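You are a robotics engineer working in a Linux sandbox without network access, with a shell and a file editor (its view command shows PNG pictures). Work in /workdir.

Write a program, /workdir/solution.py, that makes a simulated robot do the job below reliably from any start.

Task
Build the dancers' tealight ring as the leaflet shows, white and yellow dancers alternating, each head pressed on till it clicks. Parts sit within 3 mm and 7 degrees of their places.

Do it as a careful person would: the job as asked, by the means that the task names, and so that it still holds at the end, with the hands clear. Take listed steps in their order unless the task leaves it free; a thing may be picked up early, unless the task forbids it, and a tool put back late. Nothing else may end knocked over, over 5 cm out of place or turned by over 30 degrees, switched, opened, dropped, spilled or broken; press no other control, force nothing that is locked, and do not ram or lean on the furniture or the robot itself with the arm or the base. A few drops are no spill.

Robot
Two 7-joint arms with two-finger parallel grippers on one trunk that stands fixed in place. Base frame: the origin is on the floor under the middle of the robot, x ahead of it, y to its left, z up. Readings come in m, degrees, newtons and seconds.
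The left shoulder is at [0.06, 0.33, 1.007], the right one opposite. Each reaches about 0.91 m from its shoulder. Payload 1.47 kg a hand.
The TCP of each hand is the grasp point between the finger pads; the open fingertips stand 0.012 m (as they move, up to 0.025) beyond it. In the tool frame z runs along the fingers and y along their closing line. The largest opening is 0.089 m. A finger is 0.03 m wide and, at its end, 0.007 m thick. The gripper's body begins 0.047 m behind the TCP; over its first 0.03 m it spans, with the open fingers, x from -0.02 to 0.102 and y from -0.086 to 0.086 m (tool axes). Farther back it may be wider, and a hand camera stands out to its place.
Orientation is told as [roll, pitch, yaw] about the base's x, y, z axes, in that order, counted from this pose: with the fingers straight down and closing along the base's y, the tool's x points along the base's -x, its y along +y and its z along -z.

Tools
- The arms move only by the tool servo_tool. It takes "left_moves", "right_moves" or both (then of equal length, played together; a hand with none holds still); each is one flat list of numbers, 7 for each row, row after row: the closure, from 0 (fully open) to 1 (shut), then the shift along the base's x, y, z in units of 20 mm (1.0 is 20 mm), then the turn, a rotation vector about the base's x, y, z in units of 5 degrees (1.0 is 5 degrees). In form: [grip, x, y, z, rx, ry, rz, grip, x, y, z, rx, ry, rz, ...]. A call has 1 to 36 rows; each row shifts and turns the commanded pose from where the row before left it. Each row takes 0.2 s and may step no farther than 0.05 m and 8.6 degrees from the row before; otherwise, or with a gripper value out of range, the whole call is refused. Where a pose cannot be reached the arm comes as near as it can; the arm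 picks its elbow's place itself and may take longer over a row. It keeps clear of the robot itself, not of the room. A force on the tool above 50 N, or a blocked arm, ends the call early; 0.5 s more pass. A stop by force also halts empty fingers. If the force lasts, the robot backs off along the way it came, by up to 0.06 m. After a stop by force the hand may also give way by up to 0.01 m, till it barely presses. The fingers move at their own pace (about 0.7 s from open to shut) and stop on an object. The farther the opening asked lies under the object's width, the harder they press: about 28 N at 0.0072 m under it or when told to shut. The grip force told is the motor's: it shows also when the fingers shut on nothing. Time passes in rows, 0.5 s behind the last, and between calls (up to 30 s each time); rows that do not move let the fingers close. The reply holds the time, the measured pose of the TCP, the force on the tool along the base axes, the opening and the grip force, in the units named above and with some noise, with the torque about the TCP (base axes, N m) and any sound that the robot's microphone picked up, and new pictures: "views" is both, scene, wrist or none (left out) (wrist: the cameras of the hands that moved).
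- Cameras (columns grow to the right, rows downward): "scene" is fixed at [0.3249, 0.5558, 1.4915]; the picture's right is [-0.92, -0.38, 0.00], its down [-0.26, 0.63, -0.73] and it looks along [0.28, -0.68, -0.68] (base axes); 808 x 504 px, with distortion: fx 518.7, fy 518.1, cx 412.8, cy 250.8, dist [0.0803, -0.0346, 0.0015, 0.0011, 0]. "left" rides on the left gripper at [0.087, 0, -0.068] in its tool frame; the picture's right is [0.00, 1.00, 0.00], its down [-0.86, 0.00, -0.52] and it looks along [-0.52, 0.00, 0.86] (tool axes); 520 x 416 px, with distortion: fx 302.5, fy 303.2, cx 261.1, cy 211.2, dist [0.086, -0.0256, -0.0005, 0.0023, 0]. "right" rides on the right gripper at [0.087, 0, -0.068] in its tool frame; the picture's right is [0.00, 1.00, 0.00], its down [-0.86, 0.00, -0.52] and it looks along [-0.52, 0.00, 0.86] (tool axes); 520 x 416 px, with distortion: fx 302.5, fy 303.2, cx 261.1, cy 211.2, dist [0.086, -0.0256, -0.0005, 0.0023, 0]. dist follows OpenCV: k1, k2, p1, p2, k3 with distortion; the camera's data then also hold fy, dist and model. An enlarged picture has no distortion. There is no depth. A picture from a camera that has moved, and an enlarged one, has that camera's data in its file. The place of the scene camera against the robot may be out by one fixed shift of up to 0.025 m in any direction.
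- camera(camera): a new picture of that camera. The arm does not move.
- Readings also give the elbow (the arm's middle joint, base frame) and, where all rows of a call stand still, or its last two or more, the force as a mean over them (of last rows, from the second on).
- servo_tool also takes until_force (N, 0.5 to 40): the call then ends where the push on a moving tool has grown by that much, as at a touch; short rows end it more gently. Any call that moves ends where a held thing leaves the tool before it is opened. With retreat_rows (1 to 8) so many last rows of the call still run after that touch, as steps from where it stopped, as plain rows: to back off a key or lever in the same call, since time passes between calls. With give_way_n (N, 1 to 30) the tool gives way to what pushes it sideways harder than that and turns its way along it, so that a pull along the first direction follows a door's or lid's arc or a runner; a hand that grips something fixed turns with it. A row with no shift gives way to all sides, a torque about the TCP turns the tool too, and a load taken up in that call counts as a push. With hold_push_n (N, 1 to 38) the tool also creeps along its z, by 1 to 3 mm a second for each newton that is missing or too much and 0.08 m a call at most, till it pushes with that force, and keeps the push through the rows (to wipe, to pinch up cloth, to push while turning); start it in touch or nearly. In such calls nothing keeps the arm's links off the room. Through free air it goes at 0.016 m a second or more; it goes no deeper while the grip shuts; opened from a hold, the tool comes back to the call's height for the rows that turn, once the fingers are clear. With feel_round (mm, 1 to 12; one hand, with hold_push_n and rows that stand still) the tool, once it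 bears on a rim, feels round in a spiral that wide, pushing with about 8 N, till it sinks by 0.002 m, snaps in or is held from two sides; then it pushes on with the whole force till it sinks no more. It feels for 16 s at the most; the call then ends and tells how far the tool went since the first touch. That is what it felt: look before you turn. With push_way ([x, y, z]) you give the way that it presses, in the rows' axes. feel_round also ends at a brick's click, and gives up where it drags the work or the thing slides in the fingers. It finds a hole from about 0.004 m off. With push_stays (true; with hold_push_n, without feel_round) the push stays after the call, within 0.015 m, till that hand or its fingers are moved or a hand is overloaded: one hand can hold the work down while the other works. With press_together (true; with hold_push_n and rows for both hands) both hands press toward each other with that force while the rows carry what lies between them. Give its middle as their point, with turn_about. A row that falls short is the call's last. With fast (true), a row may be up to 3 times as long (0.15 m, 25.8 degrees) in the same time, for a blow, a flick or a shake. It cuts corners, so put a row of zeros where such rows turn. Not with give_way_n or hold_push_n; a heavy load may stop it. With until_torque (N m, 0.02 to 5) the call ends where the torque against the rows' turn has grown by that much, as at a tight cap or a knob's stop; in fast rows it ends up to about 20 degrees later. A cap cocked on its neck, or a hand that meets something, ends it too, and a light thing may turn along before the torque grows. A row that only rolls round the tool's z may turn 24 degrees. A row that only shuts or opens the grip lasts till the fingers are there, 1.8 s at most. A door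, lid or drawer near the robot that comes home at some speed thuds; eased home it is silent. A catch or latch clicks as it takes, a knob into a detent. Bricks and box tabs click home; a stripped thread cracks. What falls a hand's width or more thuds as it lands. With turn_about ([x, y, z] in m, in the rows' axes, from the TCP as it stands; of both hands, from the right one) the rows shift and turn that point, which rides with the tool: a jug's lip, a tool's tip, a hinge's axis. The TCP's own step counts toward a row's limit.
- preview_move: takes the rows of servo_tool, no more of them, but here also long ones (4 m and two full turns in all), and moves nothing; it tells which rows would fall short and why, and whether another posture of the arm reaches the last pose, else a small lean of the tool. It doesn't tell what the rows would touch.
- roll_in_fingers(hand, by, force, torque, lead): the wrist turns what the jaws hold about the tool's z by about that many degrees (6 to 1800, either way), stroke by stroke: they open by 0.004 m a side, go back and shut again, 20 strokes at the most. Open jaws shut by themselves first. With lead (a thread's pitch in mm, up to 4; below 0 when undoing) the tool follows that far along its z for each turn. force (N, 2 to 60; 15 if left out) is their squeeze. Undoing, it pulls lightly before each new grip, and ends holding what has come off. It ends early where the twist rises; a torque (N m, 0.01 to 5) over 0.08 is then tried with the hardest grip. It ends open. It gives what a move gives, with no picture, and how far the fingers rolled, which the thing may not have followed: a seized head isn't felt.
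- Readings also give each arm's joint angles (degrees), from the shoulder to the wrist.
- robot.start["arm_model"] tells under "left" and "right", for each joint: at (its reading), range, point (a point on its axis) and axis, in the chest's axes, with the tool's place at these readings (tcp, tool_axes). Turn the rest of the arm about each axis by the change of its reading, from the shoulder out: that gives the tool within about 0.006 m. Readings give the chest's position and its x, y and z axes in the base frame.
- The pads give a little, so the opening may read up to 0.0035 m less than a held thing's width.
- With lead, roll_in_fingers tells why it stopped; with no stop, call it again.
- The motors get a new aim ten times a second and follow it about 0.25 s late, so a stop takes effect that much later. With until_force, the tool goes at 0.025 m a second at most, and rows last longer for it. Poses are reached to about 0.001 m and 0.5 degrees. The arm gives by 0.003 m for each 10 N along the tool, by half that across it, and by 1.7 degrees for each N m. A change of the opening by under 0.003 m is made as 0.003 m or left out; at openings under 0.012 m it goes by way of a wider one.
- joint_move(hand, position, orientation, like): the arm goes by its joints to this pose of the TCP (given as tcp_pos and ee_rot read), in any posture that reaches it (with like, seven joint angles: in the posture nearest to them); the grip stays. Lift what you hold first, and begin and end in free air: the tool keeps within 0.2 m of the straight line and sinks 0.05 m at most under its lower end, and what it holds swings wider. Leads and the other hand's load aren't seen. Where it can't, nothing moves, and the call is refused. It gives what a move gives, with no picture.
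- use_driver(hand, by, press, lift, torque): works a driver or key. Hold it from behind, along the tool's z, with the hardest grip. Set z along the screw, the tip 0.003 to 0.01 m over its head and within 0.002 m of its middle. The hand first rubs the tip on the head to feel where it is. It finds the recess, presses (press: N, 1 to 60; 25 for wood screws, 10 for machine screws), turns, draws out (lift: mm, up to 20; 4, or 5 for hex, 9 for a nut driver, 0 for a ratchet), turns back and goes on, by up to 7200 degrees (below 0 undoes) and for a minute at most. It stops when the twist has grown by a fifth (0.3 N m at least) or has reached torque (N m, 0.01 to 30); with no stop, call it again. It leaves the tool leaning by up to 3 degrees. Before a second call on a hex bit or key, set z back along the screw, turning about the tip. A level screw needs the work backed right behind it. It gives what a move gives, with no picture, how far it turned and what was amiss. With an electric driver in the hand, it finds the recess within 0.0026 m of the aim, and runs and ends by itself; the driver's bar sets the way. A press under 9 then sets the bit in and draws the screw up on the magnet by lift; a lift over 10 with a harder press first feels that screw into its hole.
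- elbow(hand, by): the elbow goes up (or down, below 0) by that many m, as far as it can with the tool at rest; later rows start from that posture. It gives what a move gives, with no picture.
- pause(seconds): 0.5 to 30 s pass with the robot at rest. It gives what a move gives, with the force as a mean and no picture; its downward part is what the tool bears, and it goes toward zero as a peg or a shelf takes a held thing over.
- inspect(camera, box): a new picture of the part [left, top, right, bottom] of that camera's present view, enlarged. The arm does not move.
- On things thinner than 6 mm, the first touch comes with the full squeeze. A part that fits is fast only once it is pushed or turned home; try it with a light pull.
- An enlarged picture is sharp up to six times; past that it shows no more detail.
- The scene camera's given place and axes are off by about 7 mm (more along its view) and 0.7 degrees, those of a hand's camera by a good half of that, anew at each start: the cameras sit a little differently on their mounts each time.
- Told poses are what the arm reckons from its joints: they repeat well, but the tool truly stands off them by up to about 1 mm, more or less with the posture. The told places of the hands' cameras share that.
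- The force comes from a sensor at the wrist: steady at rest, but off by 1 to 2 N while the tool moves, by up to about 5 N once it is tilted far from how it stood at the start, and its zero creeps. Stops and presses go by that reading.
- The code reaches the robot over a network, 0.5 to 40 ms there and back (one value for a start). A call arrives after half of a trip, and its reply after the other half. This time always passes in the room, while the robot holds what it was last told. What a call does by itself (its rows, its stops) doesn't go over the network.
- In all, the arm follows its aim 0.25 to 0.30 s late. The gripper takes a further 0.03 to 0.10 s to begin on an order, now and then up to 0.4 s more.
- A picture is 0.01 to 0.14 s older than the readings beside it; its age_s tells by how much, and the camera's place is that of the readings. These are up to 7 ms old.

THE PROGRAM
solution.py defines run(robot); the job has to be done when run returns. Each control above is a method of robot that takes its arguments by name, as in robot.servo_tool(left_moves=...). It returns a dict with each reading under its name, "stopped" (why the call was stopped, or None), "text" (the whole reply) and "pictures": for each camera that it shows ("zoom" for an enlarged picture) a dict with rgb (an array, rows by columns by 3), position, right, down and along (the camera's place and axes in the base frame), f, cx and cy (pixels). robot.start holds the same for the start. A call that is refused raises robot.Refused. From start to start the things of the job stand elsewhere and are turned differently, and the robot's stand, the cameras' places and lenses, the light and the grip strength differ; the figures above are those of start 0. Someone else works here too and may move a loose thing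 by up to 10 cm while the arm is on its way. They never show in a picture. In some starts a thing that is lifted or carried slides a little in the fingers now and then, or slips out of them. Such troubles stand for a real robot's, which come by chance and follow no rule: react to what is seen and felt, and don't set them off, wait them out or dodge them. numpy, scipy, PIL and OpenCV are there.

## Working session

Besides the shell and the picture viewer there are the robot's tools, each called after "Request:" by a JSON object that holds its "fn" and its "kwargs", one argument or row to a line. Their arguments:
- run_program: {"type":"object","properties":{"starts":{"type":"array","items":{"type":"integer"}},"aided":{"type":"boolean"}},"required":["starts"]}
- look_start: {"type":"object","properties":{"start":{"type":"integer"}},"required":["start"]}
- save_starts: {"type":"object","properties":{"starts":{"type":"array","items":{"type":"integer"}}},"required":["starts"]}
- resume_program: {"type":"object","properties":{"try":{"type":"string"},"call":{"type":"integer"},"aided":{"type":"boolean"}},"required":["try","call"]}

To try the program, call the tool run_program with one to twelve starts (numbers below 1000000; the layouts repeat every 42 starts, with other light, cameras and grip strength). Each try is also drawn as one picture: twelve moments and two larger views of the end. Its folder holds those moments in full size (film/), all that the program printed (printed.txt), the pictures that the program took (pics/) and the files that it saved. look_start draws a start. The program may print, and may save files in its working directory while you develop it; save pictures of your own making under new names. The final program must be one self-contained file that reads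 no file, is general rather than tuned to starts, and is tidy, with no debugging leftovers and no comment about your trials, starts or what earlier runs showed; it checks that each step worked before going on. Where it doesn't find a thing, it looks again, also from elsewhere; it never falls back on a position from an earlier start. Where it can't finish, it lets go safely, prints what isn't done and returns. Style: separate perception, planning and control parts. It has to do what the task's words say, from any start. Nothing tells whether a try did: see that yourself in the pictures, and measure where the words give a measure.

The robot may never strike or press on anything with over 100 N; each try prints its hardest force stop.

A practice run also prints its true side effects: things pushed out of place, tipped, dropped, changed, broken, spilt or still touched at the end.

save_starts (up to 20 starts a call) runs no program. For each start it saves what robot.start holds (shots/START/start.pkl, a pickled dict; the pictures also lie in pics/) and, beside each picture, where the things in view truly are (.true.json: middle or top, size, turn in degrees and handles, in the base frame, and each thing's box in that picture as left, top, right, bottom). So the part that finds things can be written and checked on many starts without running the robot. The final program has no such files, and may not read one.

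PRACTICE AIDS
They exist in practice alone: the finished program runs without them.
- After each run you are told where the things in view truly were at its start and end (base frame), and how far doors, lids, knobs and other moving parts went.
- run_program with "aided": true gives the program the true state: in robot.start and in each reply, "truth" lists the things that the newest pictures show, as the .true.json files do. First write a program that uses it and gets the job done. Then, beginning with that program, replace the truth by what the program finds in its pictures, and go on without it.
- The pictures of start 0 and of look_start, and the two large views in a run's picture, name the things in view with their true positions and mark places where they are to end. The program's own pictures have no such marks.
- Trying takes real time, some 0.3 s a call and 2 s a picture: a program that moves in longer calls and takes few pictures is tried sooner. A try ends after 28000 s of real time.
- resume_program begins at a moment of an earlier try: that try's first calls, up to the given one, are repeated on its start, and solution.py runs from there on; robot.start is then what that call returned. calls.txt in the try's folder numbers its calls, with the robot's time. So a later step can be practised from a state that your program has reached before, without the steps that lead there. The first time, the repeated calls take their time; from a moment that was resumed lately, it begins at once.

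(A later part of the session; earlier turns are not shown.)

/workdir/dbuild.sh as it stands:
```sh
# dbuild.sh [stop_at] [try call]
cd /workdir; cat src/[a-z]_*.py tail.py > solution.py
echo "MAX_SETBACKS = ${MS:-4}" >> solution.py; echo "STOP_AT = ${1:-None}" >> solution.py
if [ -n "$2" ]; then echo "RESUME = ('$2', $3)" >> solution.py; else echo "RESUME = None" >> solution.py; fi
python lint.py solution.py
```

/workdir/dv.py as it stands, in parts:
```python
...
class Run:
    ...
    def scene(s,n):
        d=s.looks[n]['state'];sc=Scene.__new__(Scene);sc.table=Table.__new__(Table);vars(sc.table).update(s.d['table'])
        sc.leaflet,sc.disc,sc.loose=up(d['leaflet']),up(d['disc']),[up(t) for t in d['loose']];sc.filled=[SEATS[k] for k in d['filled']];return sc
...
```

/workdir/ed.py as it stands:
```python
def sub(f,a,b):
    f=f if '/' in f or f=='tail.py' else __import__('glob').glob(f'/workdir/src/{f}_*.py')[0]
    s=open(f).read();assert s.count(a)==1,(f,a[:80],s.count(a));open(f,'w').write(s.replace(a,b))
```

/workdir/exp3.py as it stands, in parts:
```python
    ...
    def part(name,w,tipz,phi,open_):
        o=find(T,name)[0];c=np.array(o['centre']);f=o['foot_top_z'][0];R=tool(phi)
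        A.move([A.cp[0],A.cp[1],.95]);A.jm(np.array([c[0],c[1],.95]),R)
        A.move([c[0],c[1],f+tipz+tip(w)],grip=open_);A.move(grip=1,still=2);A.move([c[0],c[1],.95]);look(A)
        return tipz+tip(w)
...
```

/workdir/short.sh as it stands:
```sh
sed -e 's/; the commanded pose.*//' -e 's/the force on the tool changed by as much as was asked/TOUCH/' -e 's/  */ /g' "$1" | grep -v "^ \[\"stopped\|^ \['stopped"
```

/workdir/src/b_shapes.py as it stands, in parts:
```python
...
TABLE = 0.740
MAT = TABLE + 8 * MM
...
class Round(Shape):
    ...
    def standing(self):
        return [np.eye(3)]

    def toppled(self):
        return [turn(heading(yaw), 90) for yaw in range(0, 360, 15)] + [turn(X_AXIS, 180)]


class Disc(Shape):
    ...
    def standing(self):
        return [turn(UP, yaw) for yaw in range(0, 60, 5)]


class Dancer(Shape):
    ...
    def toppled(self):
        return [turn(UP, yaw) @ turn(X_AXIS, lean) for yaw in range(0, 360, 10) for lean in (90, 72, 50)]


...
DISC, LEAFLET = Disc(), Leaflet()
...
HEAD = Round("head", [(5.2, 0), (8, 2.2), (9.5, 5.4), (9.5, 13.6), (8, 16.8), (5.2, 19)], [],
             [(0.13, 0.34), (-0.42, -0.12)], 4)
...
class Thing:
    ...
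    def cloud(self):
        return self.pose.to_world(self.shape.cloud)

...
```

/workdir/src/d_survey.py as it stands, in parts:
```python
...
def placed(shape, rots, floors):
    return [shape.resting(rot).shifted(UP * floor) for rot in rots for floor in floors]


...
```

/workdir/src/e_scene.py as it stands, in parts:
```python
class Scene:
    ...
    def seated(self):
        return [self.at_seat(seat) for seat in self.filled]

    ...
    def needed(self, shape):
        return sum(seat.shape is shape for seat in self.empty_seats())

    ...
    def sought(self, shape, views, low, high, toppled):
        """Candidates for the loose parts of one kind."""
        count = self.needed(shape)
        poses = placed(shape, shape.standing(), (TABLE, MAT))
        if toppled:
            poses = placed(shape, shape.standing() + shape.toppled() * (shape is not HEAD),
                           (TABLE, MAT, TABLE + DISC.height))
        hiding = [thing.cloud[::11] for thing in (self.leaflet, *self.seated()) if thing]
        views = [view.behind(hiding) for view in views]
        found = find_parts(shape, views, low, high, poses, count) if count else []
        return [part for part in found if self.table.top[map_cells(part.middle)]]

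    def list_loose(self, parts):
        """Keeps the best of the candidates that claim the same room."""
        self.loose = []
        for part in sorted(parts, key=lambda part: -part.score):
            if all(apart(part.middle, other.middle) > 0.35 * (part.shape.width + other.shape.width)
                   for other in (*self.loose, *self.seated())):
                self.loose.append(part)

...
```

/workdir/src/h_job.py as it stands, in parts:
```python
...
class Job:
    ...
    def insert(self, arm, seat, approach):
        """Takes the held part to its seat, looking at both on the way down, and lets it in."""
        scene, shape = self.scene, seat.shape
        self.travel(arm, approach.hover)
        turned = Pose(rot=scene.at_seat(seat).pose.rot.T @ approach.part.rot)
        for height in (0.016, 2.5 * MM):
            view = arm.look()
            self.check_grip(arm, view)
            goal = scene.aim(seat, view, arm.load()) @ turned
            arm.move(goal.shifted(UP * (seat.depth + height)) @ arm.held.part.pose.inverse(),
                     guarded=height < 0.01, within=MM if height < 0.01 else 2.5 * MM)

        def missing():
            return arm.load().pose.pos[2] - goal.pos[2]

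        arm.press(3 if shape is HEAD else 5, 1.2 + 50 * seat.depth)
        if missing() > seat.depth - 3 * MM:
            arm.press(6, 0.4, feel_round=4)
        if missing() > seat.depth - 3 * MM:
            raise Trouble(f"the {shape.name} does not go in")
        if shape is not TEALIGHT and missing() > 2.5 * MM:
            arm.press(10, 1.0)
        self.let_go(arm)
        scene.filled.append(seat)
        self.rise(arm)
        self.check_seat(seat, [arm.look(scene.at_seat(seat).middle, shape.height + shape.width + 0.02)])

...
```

View /workdir/pics/a.png

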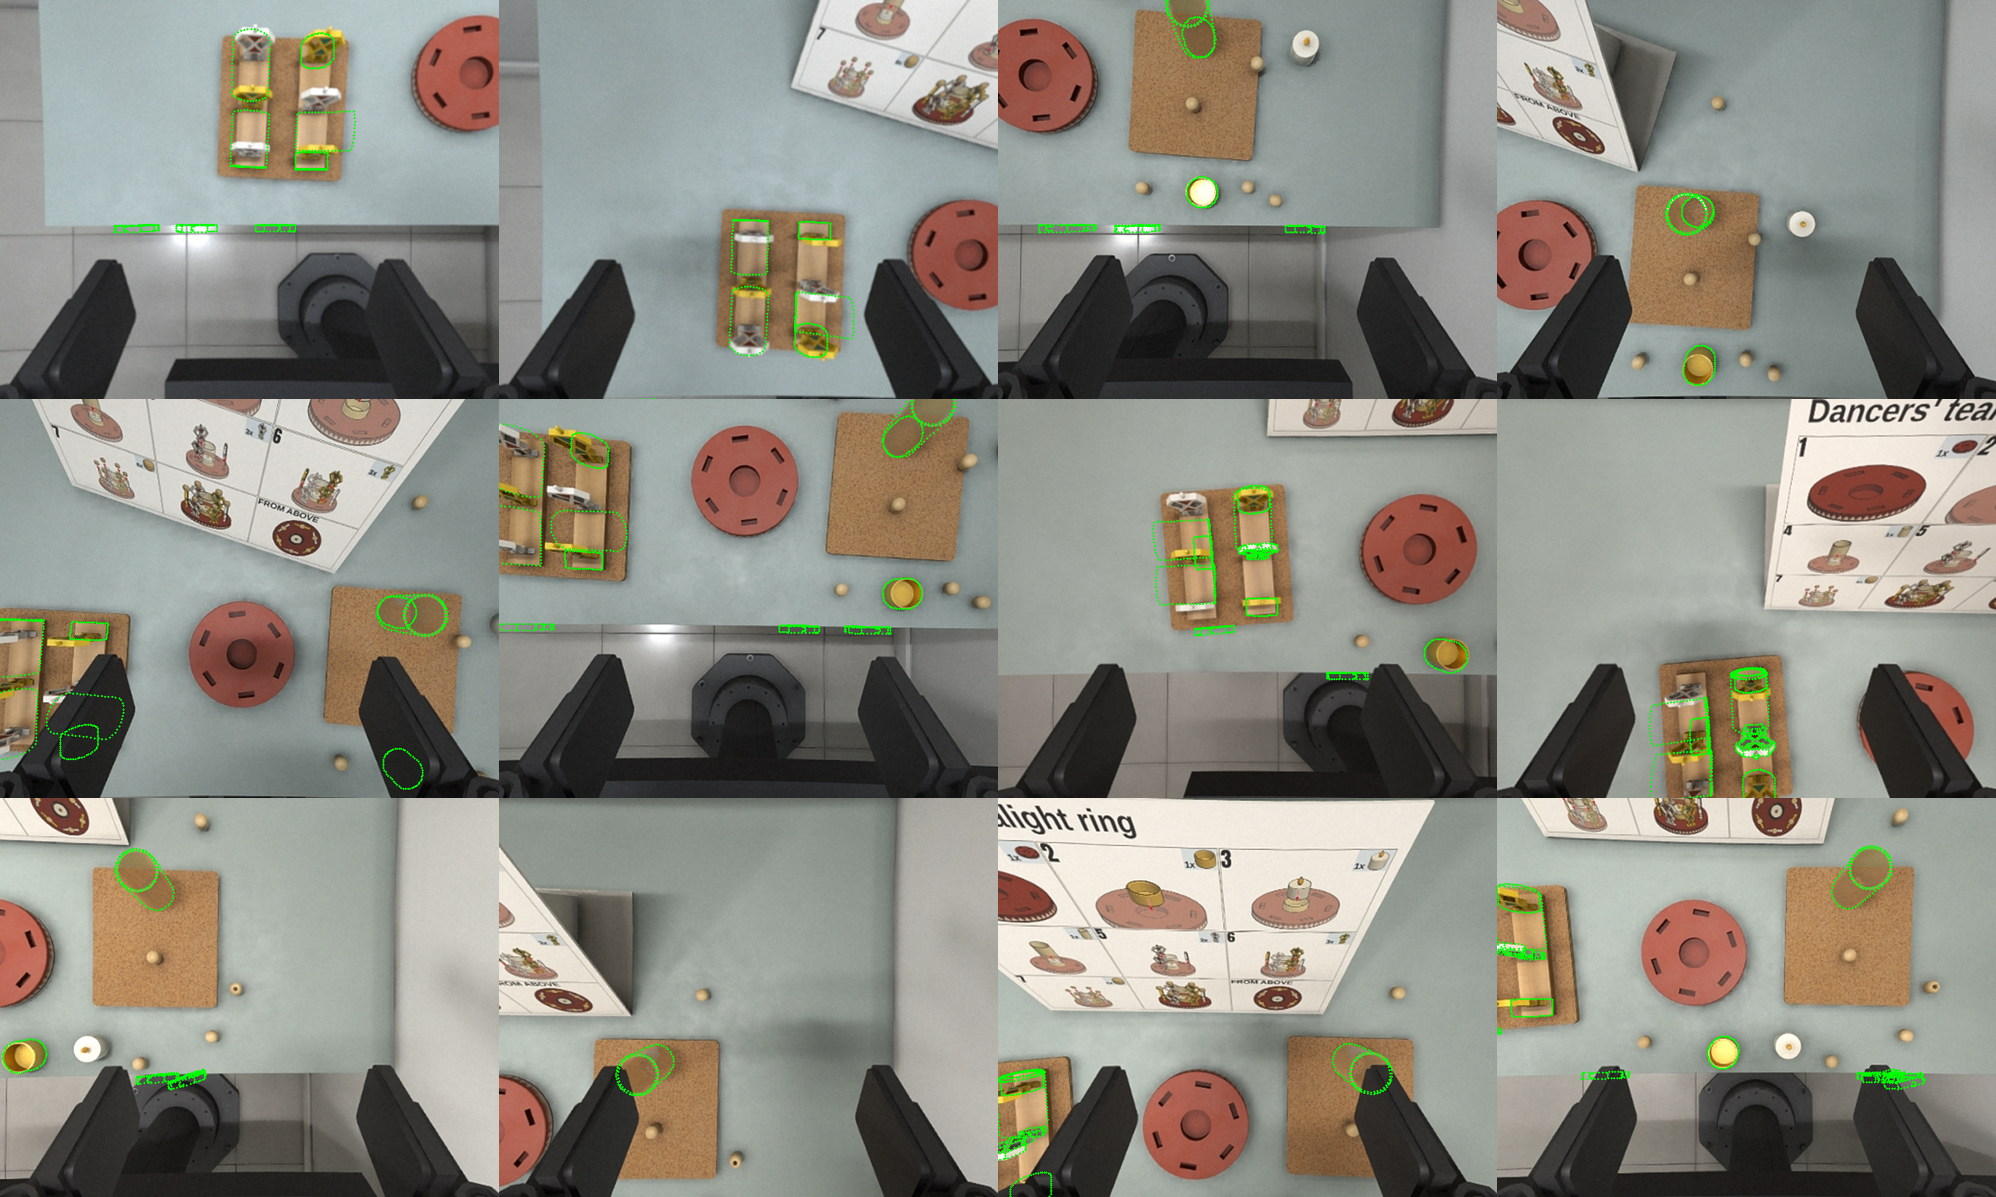

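```bash
cd /workdir && cat > p1.py <<'E'
from ed import sub
sub('e','''        poses = placed(shape, shape.standing(), (TABLE, MAT))
        if toppled:
            poses = placed(shape, shape.standing() + shape.toppled() * (shape is not HEAD),
                           (TABLE, MAT, TABLE + DISC.height))
        hiding = [thing.cloud[::11] for thing in (self.leaflet, *self.seated()) if thing]
''','''        poses = placed(shape, shape.standing(), (TABLE, MAT))
        if toppled:
            rots = shape.standing() if shape is HEAD else shape.toppled()
            poses = placed(shape, rots, (TABLE, MAT, TABLE + DISC.height))
        hiding = [thing.cloud[::11] for thing in (self.leaflet, *self.seated()) if thing]
''')
sub('e','''        for part in sorted(parts, key=lambda part: -part.score):
''','''        for part in sorted(parts, key=lambda part: -part.score - 0.15 * (part.lean < 20)):
''')
sub('h','''        scene.filled.append(seat)
''','''        scene.filled.append(seat)
        scene.loose = [part for part in scene.loose if scene.needed(part.shape)]
''')
E
python p1.py; MS=3 bash dbuild.sh
```

```text
(no output)
```

Request:
{"fn": "run_program", "kwargs": {
  "starts": [3,1,0,8],
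  "aided": true
}}

```text
start 3: the program ran to its end; ended at 749 s after 590 calls; force stops 0; side effects: none; picture: runs/015_start3/film.png
truly, at the start (base frame, m): slotted disc middle [0.618, 0.009, 0.749], turned -83.0 degrees; dancer middle [0.509, 0.33, 0.791], turned -93.0 degrees; dancer middle [0.579, 0.327, 0.791], turned -93.0 degrees; dancer middle [0.649, 0.324, 0.791], turned -93.0 degrees; dancer middle [0.644, 0.234, 0.791], turned -93.0 degrees; dancer middle [0.574, 0.237, 0.791], turned -93.0 degrees; dancer middle [0.505, 0.24, 0.791], turned -93.0 degrees; brass holder middle [0.452, -0.231, 0.752], turned -137.0 degrees; battery tealight middle [0.666, -0.384, 0.763], turned 118.0 degrees; clear tube shade middle [0.682, -0.224, 0.785], turned -94.0 degrees; bead head middle [0.849, -0.256, 0.749], turned 121.0 degrees; bead head middle [0.44, -0.344, 0.749], turned 58.0 degrees; bead head middle [0.461, -0.301, 0.749], turned -132.0 degrees; bead head middle [0.457, -0.141, 0.749], turned -32.0 degrees; bead head middle [0.583, -0.218, 0.757], turned -94.0 degrees; bead head middle [0.642, -0.314, 0.757], turned -23.0 degrees
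truly, at the end (base frame, m): slotted disc middle [0.619, 0.009, 0.749], turned -83.0 degrees; dancer middle [0.679, 0.016, 0.791], turned 97.0 degrees; dancer middle [0.558, 0.001, 0.791], turned 97.0 degrees; dancer middle [0.595, -0.048, 0.791], turned 157.0 degrees; dancer middle [0.656, -0.04, 0.791], turned 37.0 degrees; dancer middle [0.582, 0.057, 0.791], turned 37.0 degrees; dancer middle [0.643, 0.065, 0.791], turned -23.0 degrees; brass holder middle [0.619, 0.009, 0.76], turned -115.0 degrees; battery tealight middle [0.619, 0.009, 0.775], turned 171.0 degrees; clear tube shade middle [0.619, 0.008, 0.795], turned -72.0 degrees; bead head middle [0.595, -0.048, 0.834], turned 128.0 degrees; bead head middle [0.679, 0.015, 0.835], turned 51.0 degrees; bead head middle [0.582, 0.057, 0.834], turned -97.0 degrees; bead head middle [0.643, 0.065, 0.834], turned -9.0 degrees; bead head middle [0.558, 0.001, 0.834], turned -99.0 degrees; bead head middle [0.656, -0.04, 0.834], turned -65.0 degrees
Setback: the robot refused a move: it found no way there; nothing moved.
Setback: the yellow dancer slipped out of the fingers.
Setback: the right hand met something.
filled 14 calls 590 clock 748.8 real 710

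start 1: the program ran to its end; ended at 842 s after 628 calls; force stops 0; side effects: none; picture: runs/015_start1/film.png
truly, at the start (base frame, m): slotted disc middle [0.492, 0.018, 0.749], turned -73.0 degrees; dancer middle [0.405, 0.316, 0.791], turned -81.0 degrees; dancer middle [0.474, 0.327, 0.791], turned -81.0 degrees; dancer middle [0.543, 0.338, 0.791], turned -81.0 degrees; dancer middle [0.558, 0.249, 0.791], turned -81.0 degrees; dancer middle [0.489, 0.238, 0.791], turned -81.0 degrees; dancer middle [0.42, 0.227, 0.791], turned -81.0 degrees; brass holder middle [0.345, 0.04, 0.752], turned 33.0 degrees; battery tealight middle [0.527, -0.3, 0.77], turned -89.0 degrees; clear tube shade middle [0.572, -0.238, 0.785], turned -89.0 degrees; bead head middle [0.349, -0.193, 0.749], turned -91.0 degrees; bead head middle [0.699, -0.319, 0.749], turned -121.0 degrees; bead head middle [0.658, -0.378, 0.749], turned -146.0 degrees; bead head middle [0.341, -0.267, 0.749], turned 2.0 degrees; bead head middle [0.472, -0.238, 0.757], turned -89.0 degrees; bead head middle [0.506, -0.387, 0.749], turned -143.0 degrees
truly, at the end (base frame, m): slotted disc middle [0.492, 0.018, 0.749], turned -73.0 degrees; dancer middle [0.551, 0.036, 0.791], turned -73.0 degrees; dancer middle [0.432, -0.006, 0.794], turned -73.0 degrees; dancer middle [0.479, -0.042, 0.791], turned -13.0 degrees; dancer middle [0.537, -0.024, 0.791], turned 47.0 degrees; dancer middle [0.45, 0.057, 0.792], turned 47.0 degrees; dancer middle [0.506, 0.077, 0.791], turned -13.0 degrees; brass holder middle [0.493, 0.018, 0.76], turned 36.0 degrees; battery tealight middle [0.493, 0.018, 0.775], turned -87.0 degrees; clear tube shade middle [0.493, 0.019, 0.795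], turned -75.0 degrees; bead head middle [0.537, -0.024, 0.834], turned -125.0 degrees; bead head middle [0.551, 0.036, 0.834], turned -34.0 degrees; bead head middle [0.506, 0.077, 0.834], turned -84.0 degrees; bead head middle [0.479, -0.042, 0.834], turned 47.0 degrees; bead head middle [0.431, -0.012, 0.835], turned -84.0 degrees; bead head middle [0.453, 0.054, 0.833], turned -155.0 degrees
Setback: the holder does not sit in its place.
Setback: a part has left its place.
Setback: no loose white dancer is in sight.
filled 11 calls 628 clock 842.2 real 812

start 0: the program ran to its end; ended at 804 s after 582 calls; force stops 0; side effects: none; picture: runs/015_start0/film.png
truly, at the start (base frame, m): slotted disc middle [0.687, -0.029, 0.749], turned -83.0 degrees; dancer middle [0.555, 0.28, 0.791], turned -86.0 degrees; dancer middle [0.624, 0.285, 0.791], turned -86.0 degrees; dancer middle [0.694, 0.29, 0.791], turned -86.0 degrees; dancer middle [0.7, 0.2, 0.791], turned -86.0 degrees; dancer middle [0.631, 0.195, 0.791], turned -86.0 degrees; dancer middle [0.561, 0.19, 0.791], turned -86.0 degrees; brass holder middle [0.582, -0.452, 0.752], turned 9.0 degrees; battery tealight middle [0.844, -0.287, 0.763], turned -162.0 degrees; clear tube shade middle [0.672, -0.438, 0.777], turned 91.0 degrees; bead head middle [0.502, -0.212, 0.749], turned 164.0 degrees; bead head middle [0.555, -0.097, 0.749], turned 107.0 degrees; bead head middle [0.509, -0.144, 0.749], turned 168.0 degrees; bead head middle [0.857, -0.383, 0.749], turned -52.0 degrees; bead head middle [0.633, -0.272, 0.757], turned -87.0 degrees; bead head middle [0.498, -0.29, 0.749], turned 33.0 degrees
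truly, at the end (base frame, m): slotted disc middle [0.603, 0.014, 0.749], turned -83.0 degrees; dancer middle [0.663, 0.02, 0.791], turned -83.0 degrees; dancer middle [0.546, 0.0, 0.794], turned -84.0 degrees; dancer middle [0.579, -0.043, 0.791], turned -23.0 degrees; dancer middle [0.639, -0.036, 0.791], turned 37.0 degrees; dancer middle [0.566, 0.062, 0.791], turned 37.0 degrees; dancer middle [0.627, 0.069, 0.791], turned -23.0 degrees; brass holder middle [0.603, 0.013, 0.76], turned 59.0 degrees; battery tealight middle [0.602, 0.013, 0.775], turned -128.0 degrees; clear tube shade middle [0.603, 0.014, 0.795], turned 131.0 degrees; bead head middle [0.627, 0.069, 0.834], turned -147.0 degrees; bead head middle [0.663, 0.02, 0.834], turned -173.0 degrees; bead head middle [0.55, -0.006, 0.836], turned -170.0 degrees; bead head middle [0.566, 0.062, 0.834], turned -15.0 degrees; bead head middle [0.579, -0.043, 0.834], turned 28.0 degrees; board of dancers middle [0.627, 0.24, 0.749], turned -86.0 degrees
Setback: a part has left its place.
Setback: no loose white dancer is in sight.
Setback: no loose white dancer is in sight.
filled 11 calls 582 clock 803.5 real 788

start 8: the program ran to its end; ended at 683 s after 531 calls; force stops 0; side effects: none; picture: runs/015_start8/film.png
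truly, at the start (base frame, m): slotted disc middle [0.537, 0.111, 0.749], turned -101.0 degrees; dancer middle [0.455, 0.434, 0.791], turned -86.0 degrees; dancer middle [0.525, 0.439, 0.791], turned -86.0 degrees; dancer middle [0.595, 0.444, 0.791], turned -86.0 degrees; dancer middle [0.602, 0.355, 0.791], turned -86.0 degrees; dancer middle [0.532, 0.349, 0.791], turned -86.0 degrees; dancer middle [0.462, 0.344, 0.791], turned -86.0 degrees; brass holder middle [0.385, 0.068, 0.752], turned -78.0 degrees; battery tealight middle [0.396, -0.03, 0.763], turned 28.0 degrees; clear tube shade middle [0.632, -0.126, 0.785], turned -91.0 degrees; bead head middle [0.401, 0.189, 0.749], turned 121.0 degrees; bead head middle [0.483, -0.248, 0.749], turned 11.0 degrees; bead head middle [0.37, -0.099, 0.749], turned -147.0 degrees; bead head middle [0.736, -0.197, 0.749], turned 135.0 degrees; bead head middle [0.532, -0.124, 0.757], turned -91.0 degrees; bead head middle [0.41, -0.21, 0.749], turned -64.0 degrees
truly, at the end (base frame, m): slotted disc middle [0.538, 0.111, 0.749], turned -101.0 degrees; dancer middle [0.578, 0.157, 0.791], turned 139.0 degrees; dancer middle [0.498, 0.064, 0.791], turned 139.0 degrees; dancer middle [0.558, 0.053, 0.791], turned -161.0 degrees; dancer middle [0.598, 0.099, 0.791], turned -100.0 degrees; dancer middle [0.478, 0.122, 0.791], turned -101.0 degrees; dancer middle [0.518, 0.168, 0.791], turned 19.0 degrees; brass holder middle [0.538, 0.111, 0.76], turned -60.0 degrees; battery tealight middle [0.538, 0.111, 0.775], turned 51.0 degrees; clear tube shade middle [0.538, 0.111, 0.795], turned -55.0 degrees; bead head middle [0.578, 0.157, 0.834], turned -112.0 degrees; bead head middle [0.483, -0.248, 0.749], turned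 11.0 degrees; bead head middle [0.478, 0.122, 0.834], turned -127.0 degrees; bead head middle [0.558, 0.053, 0.834], turned -150.0 degrees; bead head middle [0.518, 0.168, 0.834], turned -45.0 degrees; bead head middle [0.498, 0.064, 0.834], turned -84.0 degrees
Setback: the tealight is not where it was.
Setback: no hand can take the head.
Setback: no hand can take the head.
filled 14 calls 531 clock 683.1 real 638
```

```bash
cd /workdir && cat > tr.sh <<'E'
# tr.sh run [before] : troubles with context
grep -v "    look " runs/$1/log.txt | grep -B${2:-6} "!!!! \|Traceback\|Error" | cut -c1-${3:-170} | sed 's/  */ /g'
E
cat > lg.sh <<'E'
# lg.sh run from to : calls from..to
awk -v a=$2 -v b=$3 '/^\[/{n=substr($0,2,3)+0} n>=a&&n<=b' runs/$1/log.txt | grep -v "    look " | cut -c1-${4:-170} | sed 's/  */ /g'
E
bash tr.sh 015_start3 5; echo; grep -n "with_hole" runs/015_start*/log.txt | cut -c9-120
```

```text
[ 52 84.1] studied holder [ 0.4527 -0.2311 0.7519] lean 1.0 yaw 0.7 sc 0.92 | err [ 0.7 -0.1 -0.1] tilt 0 yaw -137.0 (0.1s)
[ 52 84.1] transfer left grip [ 0. 0. 35.] pitch 0 open 0.066 [[ 0.453 -0.231 0.775] tilt 1 cam -59 c1] [[0.619 0.009 0.783] tilt 0 cam -23 c0] (0.0s)
[ 53 85.4] . servo l 2r g0.26 d[0. 0. 0.] -> [0.2699 0.5 1.1293] F [-0.3 -0.4 0.3] w 0.066 
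[ 54 87.4] . joint r -> [ 0.4809 -0.3235 1.1281] F [ 0.1 0. -0.1] w 0.0887 
[ 55 87.4] REFUSED joint_move it found no way there; nothing moved
[ 55 87.4] !!!! TROUBLE the robot refused a move: it found no way there; nothing moved @ fill/pick/travel/fly/swing/call
--
[292 369.0] . servo l 2r g0.68 d[ 0.6 -1.9 -15.8] -> [0.6452 0.2334 0.8621] F [ 0.2 -0.4 -0.2] w 0.0279 
[293 371.1] . servo l 3r g0.68 d[ -0.7 0.7 -48.9] {'until_force': 8} -> [0.6446 0.2337 0.829 ] F [ 0.1 -0.2 0. ] w 0.0279 
[294 372.2] . servo l 2r g1.00 d[0. 0. 0.] -> [0.6446 0.2337 0.8291] F [ 0.1 -0.1 0.2] w 0.0081 
[295 373.8] . servo l 5r g1.00 d[ 0. 0. 18.8] -> [0.6445 0.2334 0.8447] F [ 0.3 -0.2 -0.5] w 0.0081 
[296 375.2] . servo l 5r g1.00 d[ 0. 0. 119.1] -> [0.6445 0.2337 0.9394] F [ 0.5 -0.2 0.4] w 0.0 stopped in row 5 (left hand): the held thing left the tool; t
[296 375.2] !!!! TROUBLE the yellow dancer slipped out of the fingers @ fill/pick/rise/move/line/rows/call
--
[378 484.1] . servo r 5r g1.00 d[-0.5 -0.7 0. ] {'hold_push_n': 11} -> [0.6766 0.0152 0.8669] F [-0.5 -1. 10.3] w 0.0 
[379 485.6] . servo r 5r g1.00 d[-1.5 -1.1 0. ] {'hold_push_n': 17} -> [0.6762 0.0149 0.8664] F [-0.7 -0.8 16.3] w 0.0 
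[380 487.2] . servo r 5r g1.00 d[-1.1 -0.8 0. ] {'hold_push_n': 23} -> [0.677 0.0148 0.8665] F [-1. -0.9 22.2] w 0.0 
[381 488.7] . servo r 5r g1.00 d[-1.9 -0.7 0. ] {'hold_push_n': 29} -> [0.6766 0.015 0.8664] F [-1. -1.4 28.5] w 0.0 
[382 490.8] . servo r 5r g1.00 d[-1.5 -0.9 0. ] {'hold_push_n': 35} -> [0.6781 0.0152 0.8682] F [-0.4 -0.3 2.6] w 0.0 stopped in row 5 (right hand): the arm was bl
[382 490.8] !!!! TROUBLE the right hand met something @ click/press/rows/call
--
[590 748.8] holds True (0.0s)
[590 748.8] seen_at_seat head [0.5586 0.0012 0.834 ] lean 1.4 yaw -83.3 sc 0.69 | err [0.6 0.2 0. ] tilt 0 yaw -99.0 (0.0s)
[590 748.8] holds True (0.0s)
[590 748.8] seen_at_seat head [ 0.6557 -0.0405 0.834 ] lean 1.0 yaw 36.6 sc 0.59 | err [-0.3 -0.5 0. ] tilt 0 yaw -65.0 (0.0s)
[590 748.8] holds True (0.0s)
[590 748.8] !!!! TROUBLE a part has left its place @ 

_start0/log.txt:447:[295  386.4] with_hole_known 1 [[None, None], [-0.07, -0.02]] (0.0s)
_start0/log.txt:499:[329  432.1] with_hole_known 2 [[None, None], [-0.0, 0.03]] (0.0s)
_start0/log.txt:553:[365  475.2] with_hole_known 1 [[None, None], [-0.02, -0.07]] (0.0s)
_start0/log.txt:603:[397  510.9] with_hole_known 1 [[None, None], [-0.02, -0.02]] (0.0s)
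_start0/log.txt:657:[433  556.0] with_hole_known 1 [[None, None], [-0.09, -0.05]] (0.0s)
_start0/log.txt:708:[466  593.8] with_hole_known 3 [[None, None], [-0.02, -0.04]] (0.0s)
_start1/log.txt:519:[330  439.2] with_hole_known 3 [[None, None], [-0.01, -0.07]] (0.0s)
_start1/log.txt:571:[364  476.9] with_hole_known 0 [[None, None], [-0.01, -0.07]] (0.0s)
_start1/log.txt:621:[396  513.9] with_hole_known 1 [[None, None], [-0.02, -0.1]] (0.0s)
_start1/log.txt:673:[430  556.6] with_hole_known 0 [[None, None], [-0.04, -0.09]] (0.0s)
_start1/log.txt:724:[463  593.0] with_hole_known 0 [[None, None], [-0.02, -0.07]] (0.0s)
_start1/log.txt:775:[496  630.7] with_hole_known 91 [[None, None], [-0.04, None]] (0.0s)
_start1/log.txt:808:[519  661.6] with_hole_known 0 [[None, None], [-0.02, -0.01]] (0.0s)
_start3/log.txt:562:[351  451.9] with_hole_known 1 [[None, None], [-0.07, -0.09]] (0.0s)
_start3/log.txt:680:[419  544.4] with_hole_known 0 [[None, None], [-0.06, -0.04]] (0.0s)
_start3/log.txt:733:[454  587.6] with_hole_known 0 [[None, None], [-0.05, -0.06]] (0.0s)
_start3/log.txt:788:[491  632.9] with_hole_known 1 [[None, None], [-0.06, -0.05]] (0.0s)
_start3/log.txt:840:[525  674.1] with_hole_known 1 [[None, None], [0.01, -0.01]] (0.0s)
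_start3/log.txt:890:[557  708.0] with_hole_known 2 [[None, None], [-0.0, -0.04]] (0.0s)
_start8/log.txt:489:[315  411.7] with_hole_known 0 [[None, None], [-0.05, -0.04]] (0.0s)
_start8/log.txt:540:[348  451.2] with_hole_known 177 [[None, None], [0.45, 0.76]] (0.0s)
_start8/log.txt:601:[372  488.7] with_hole_known 3 [[None, None], [-0.08, -0.05]] (0.0s)
_start8/log.txt:655:[408  534.4] with_hole_known 3 [[None, None], [-0.08, -0.08]] (0.0s)
_start8/log.txt:706:[441  570.0] with_hole_known 1 [[None, None], [0.0, -0.03]] (0.0s)
_start8/log.txt:758:[475  609.0] with_hole_known 3 [[None, None], [-0.03, -0.09]] (0.0s)
_start8/log.txt:808:[507  644.6] with_hole_known 177 [[None, None], [0.49, 0.75]] (0.0s)
_start8/log.txt:872:[531  683.1] with_hole_known 177 [[None, None], [0.45, 0.75]] (0.0s)
```

View /workdir/runs/015_start1/film.png

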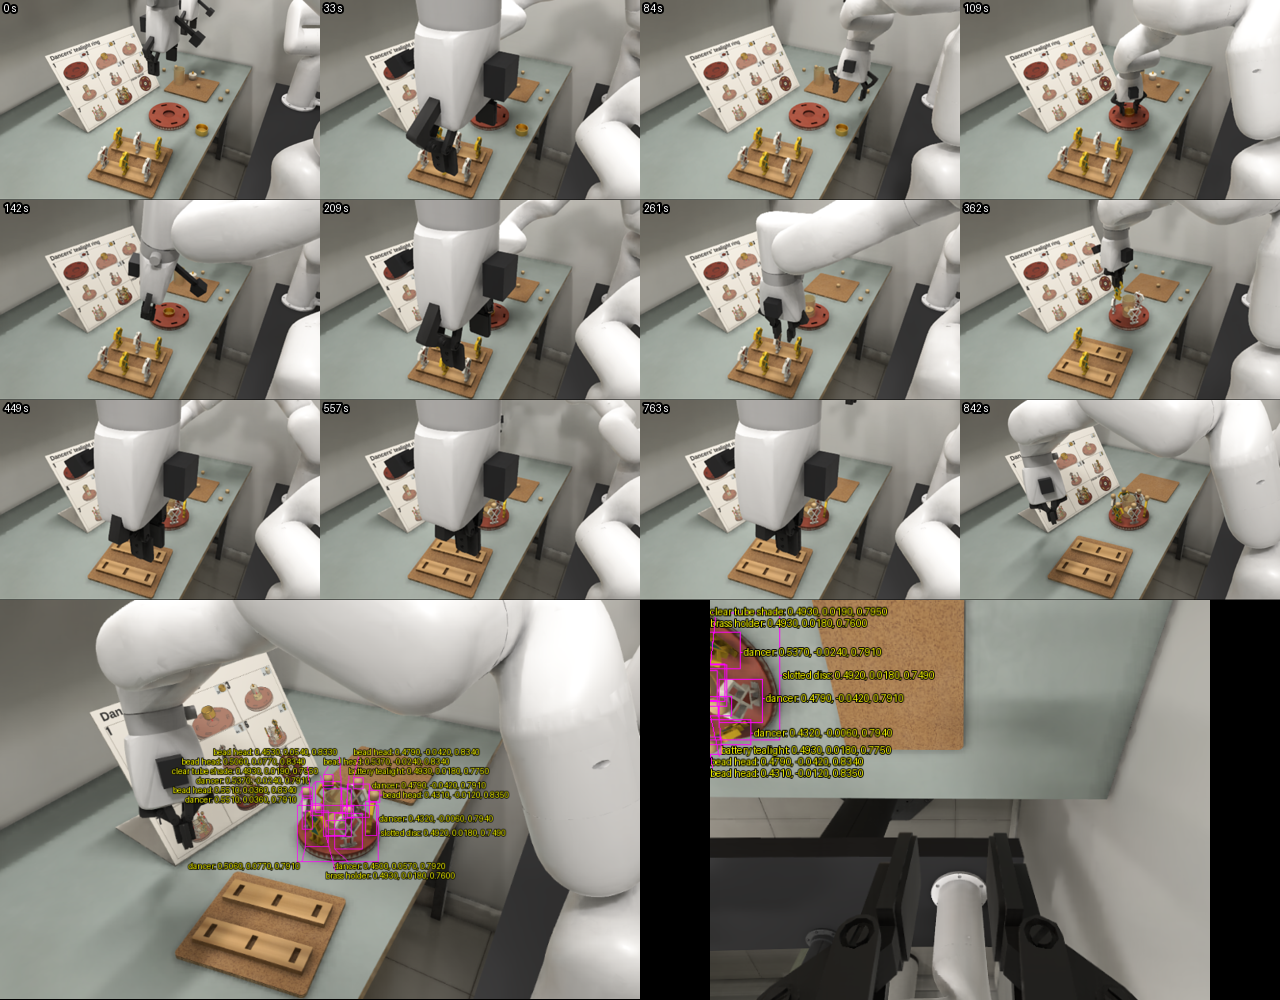

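```bash
cd /workdir && bash lg.sh 015_start3 364 395; echo; grep -h -A12 "pressing" runs/015_start1/log.txt | grep "pressing\|hold_push" | cut -c1-150 | sed 's/  */ /g'
```

```text
[364 468.1] in_hand head [0.671 0.0114 0.868 ] lean 0.2 yaw -158.3 sc 0.76 | err [1. 0.4 0. ] tilt 1 yaw 52.0 change [ 0.3 -0.1 0.2] (0.0s)
[364 468.1] follow_disc disc [0.6188 0.009 0.749 ] lean 0.0 yaw 7.2 sc 0.69 | err [0.8 0. 0. ] tilt 0 yaw -83.0 (0.1s)
[364 468.1] seen_at_seat white dancer [0.6795 0.0166 0.7915] lean 0.1 yaw 96.8 sc 0.69 | err [0.5 0.6 0.5] tilt 0 yaw 97.0 (0.0s)
[365 469.2] . servo r 2r g1.00 d[ 17.2 10.4 -15.1] -> [0.6799 0.017 0.8776] F [-0.4 0. -0.6] w 0.0189 
[366 469.2] in_hand head [0.6791 0.0167 0.8604] lean 0.4 yaw -158.2 sc 0.76 | err [0.1 0.7 0.4] tilt 0 yaw 52.0 change [-0.3 -0.1 0. ] (0.0s)
[366 469.2] follow_disc disc [0.6187 0.009 0.749 ] lean 0.0 yaw 7.2 sc 0.70 | err [ 0.7 -0. 0. ] tilt 0 yaw -83.0 (0.1s)
[366 469.2] seen_at_seat white dancer [0.6794 0.0166 0.7915] lean 0.1 yaw 96.8 sc 0.67 | err [0.4 0.6 0.5] tilt 0 yaw 97.0 (0.0s)
[367 470.9] . servo r 2r g1.00 d[ 0.9 0. -26.9] {'until_force': 8} -> [0.6803 0.016 0.8645] F [-0.4 -0.1 -0.2] w 0.0189 
[368 471.9] . servo r 2r g1.00 d[ 0.1 2. -0.7] {'until_force': 8} -> [0.6801 0.0173 0.8643] F [-0.2 0. -0.3] w 0.0189 
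[369 474.2] . servo r 9r g1.00 d[0. 0. 0.] {'hold_push_n': 3} -> [0.6809 0.0176 0.8521] F [-0.5 -0.3 3.1] w 0.0189 
[370 475.4] . servo r 2r g0.66 d[0. 0. 0.] -> [0.6809 0.0178 0.8489] F [-0.1 0. -0.3] w 0.0295 
[371 476.5] . servo r 2r g0.66 d[ 0. 0. 40.] -> [0.6806 0.0175 0.8693] F [-0.3 0. -0.6] w 0.0295 
[372 476.5] seen_at_seat head [0.6794 0.0165 0.8344] lean 0.0 yaw 97.2 sc 0.78 | err [ 0.4 0.5 -0.6] tilt 0 yaw 53.0 (0.0s)
[372 476.5] holds True (0.0s)
[372 476.5] ==== STEP filled 10 real 433
[372 476.5] pressing right[[0.675 0.015 0.873] tilt 12 cam 22 c9] (0.1s)
[373 477.8] . joint r -> [0.6653 0.0109 0.9208] F [-0.2 -0.3 -0.3] w 0.0295 
[374 478.9] . joint r -> [0.6749 0.0151 0.8847] F [ 0.1 -0.2 -0.2] w 0.0295 
[375 480.0] . servo r 2r g1.00 d[0. 0. 0.] -> [0.6745 0.0149 0.8836] F [-0.1 -0.2 -0.4] w 0.0 
[376 481.0] . servo r 2r g1.00 d[ 0.2 -0.4 -21.2] -> [0.6751 0.0141 0.8736] F [-0.2 -0.1 -0.4] w 0.0 
[377 482.5] . servo r 5r g1.00 d[0. 0. 0.] {'hold_push_n': 4} -> [0.6756 0.0148 0.868 ] F [-0.5 -0.4 4.7] w 0.0 
[378 484.1] . servo r 5r g1.00 d[-0.5 -0.7 0. ] {'hold_push_n': 11} -> [0.6766 0.0152 0.8669] F [-0.5 -1. 10.3] w 0.0 
[379 485.6] . servo r 5r g1.00 d[-1.5 -1.1 0. ] {'hold_push_n': 17} -> [0.6762 0.0149 0.8664] F [-0.7 -0.8 16.3] w 0.0 
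[380 487.2] . servo r 5r g1.00 d[-1.1 -0.8 0. ] {'hold_push_n': 23} -> [0.677 0.0148 0.8665] F [-1. -0.9 22.2] w 0.0 
[381 488.7] . servo r 5r g1.00 d[-1.9 -0.7 0. ] {'hold_push_n': 29} -> [0.6766 0.015 0.8664] F [-1. -1.4 28.5] w 0.0 
[382 490.8] . servo r 5r g1.00 d[-1.5 -0.9 0. ] {'hold_push_n': 35} -> [0.6781 0.0152 0.8682] F [-0.4 -0.3 2.6] w 0.0 stopped in row 5 (right hand): the arm was bl
[382 490.8] !!!! TROUBLE the right hand met something @ click/press/rows/call
[382 490.8] ==== STEP filled 10 real 448
[383 491.8] . servo r 2r g1.00 d[ 0. 0. 31.3] -> [0.6783 0.015 0.8815] F [-0.3 -0.3 -0.4] w 0.0 
[384 494.3] . joint r -> [ 0.4802 -0.3249 1.1286] F [-0.1 0. -0.3] w 0.0 
[385 495.9] . joint l -> [0.4005 0.3296 1.0961] F [ 0.1 -0.1 0.2] w 0.0192 
[387 498.5] . joint l -> [0.6597 0.3304 1.0972] F [ 0.2 -0.1 0. ] w 0.0192 
[389 501.1] . joint l -> [0.2706 0.5 1.129 ] F [ 0.1 -0.2 -0.3] w 0.0192 
[390 503.6] . joint r -> [ 0.4012 -0.3245 1.0951] F [-0.1 -0.4 -0.4] w 0.0 
[392 506.2] . joint r -> [ 0.6598 -0.3248 1.0958] F [-0.3 -0.5 -0.4] w 0.0 
[394 507.7] . joint r -> [ 0.6599 -0.0001 1.0948] F [-0.1 -0.6 -0.6] w 0.0 

[352 461.7] pressing right[[0.551 0.036 0.87 ] tilt 0 cam 32 c0] (0.1s)
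[356 466.6] . servo r 5r g1.00 d[0. 0. 0.] {'hold_push_n': 4} -> [0.5517 0.0353 0.8683] F [-0.4 -0.1 3.9] w 0.0 
[357 468.1] . servo r 5r g1.00 d[-0.7 -0.5 0. ] {'hold_push_n': 11} -> [0.553 0.0363 0.8679] F [-0.7 -0.6 11.3] w 0.0 
[358 469.7] . servo r 5r g1.00 d[-2. -1.5 0. ] {'hold_push_n': 17} -> [0.5521 0.0354 0.8667] F [-0.1 -0.6 16. ] w 0.0 snap
[385 500.6] pressing right[[0.448 0.059 0.87 ] tilt 0 cam -28 c2] (0.1s)
[389 505.4] . servo r 5r g1.00 d[0. 0. 0.] {'hold_push_n': 4} -> [0.4482 0.0588 0.8683] F [-0.9 -0.7 4.3] w 0.0 
[390 507.0] . servo r 5r g1.00 d[-0. 0. 0.] {'hold_push_n': 11} -> [0.45 0.06 0.8682] F [-1.4 -1.5 11.6] w 0.0 
[391 508.6] . servo r 5r g1.00 d[-2. -1.1 0. ] {'hold_push_n': 17} -> [0.4481 0.0596 0.8669] F [-1.4 -1.8 15.1] w 0.0 snap
[417 540.7] pressing left[[ 0.479 -0.042 0.87 ] tilt 0 cam -13 c1] (0.1s)
[421 545.5] . servo l 5r g1.00 d[0. 0. 0.] {'hold_push_n': 4} -> [ 0.4799 -0.043 0.8685] F [-0.7 0.1 4.9] w 0.0 
[422 547.1] . servo l 5r g1.00 d[-0.3 1.4 0. ] {'hold_push_n': 11} -> [ 0.4804 -0.0425 0.8682] F [-1.4 0.3 11.5] w 0.0 
[423 548.7] . servo l 5r g1.00 d[-0.8 0.9 0. ] {'hold_push_n': 17} -> [ 0.4803 -0.0427 0.8668] F [-1.7 0.6 16.1] w 0.0 snap
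[451 579.9] pressing right[[0.506 0.077 0.87 ] tilt 0 cam 62 c1] (0.1s)
[455 584.5] . servo r 5r g1.00 d[0. 0. 0.] {'hold_push_n': 4} -> [0.5068 0.0769 0.8684] F [-0.2 -0.2 4.3] w 0.0 
[456 586.1] . servo r 5r g1.00 d[-0.4 -1. 0. ] {'hold_push_n': 11} -> [0.5071 0.0781 0.868 ] F [-0.4 -0.1 10.6] w 0.0 
[457 587.7] . servo r 5r g1.00 d[-0.7 -2.2 0. ] {'hold_push_n': 17} -> [0.5077 0.0775 0.8666] F [-1.6 -0.1 16.6] w 0.0 snap
[485 618.4] pressing right[[ 0.435 -0. 0.87 ] tilt 0 cam 17 c1] (0.1s)
[489 623.2] . servo r 5r g1.00 d[0. 0. 0.] {'hold_push_n': 4} -> [0.4351 0.0002 0.8683] F [ 0.1 -0.1 3.7] w 0.0 
[490 624.8] . servo r 5r g1.00 d[-0. -0. 0.] {'hold_push_n': 11} -> [0.437 0.0014 0.868 ] F [-0.2 -0.9 10.8] w 0.0 
[491 626.4] . servo r 5r g1.00 d[-2.2 -1.3 0. ] {'hold_push_n': 17} -> [0.4362 0.0007 0.867 ] F [-0.6 -1. 16.4] w 0.0 snap
[542 689.4] pressing left[[ 0.537 -0.024 0.87 ] tilt 0 cam -28 c0] (0.1s)
[546 694.3] . servo l 5r g1.00 d[0. 0. 0.] {'hold_push_n': 4} -> [ 0.5381 -0.0245 0.8684] F [-0.7 0.4 4.5] w 0.0 
[547 695.9] . servo l 5r g1.00 d[-0.7 0.9 0. ] {'hold_push_n': 11} -> [ 0.5389 -0.0251 0.8681] F [-0.9 0.3 10.5] w 0.0 
[548 697.5] . servo l 5r g1.00 d[-1.5 1.5 0. ] {'hold_push_n': 17} -> [ 0.5382 -0.0246 0.8671] F [-0.9 0.2 17. ] w 0.0 snap
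```

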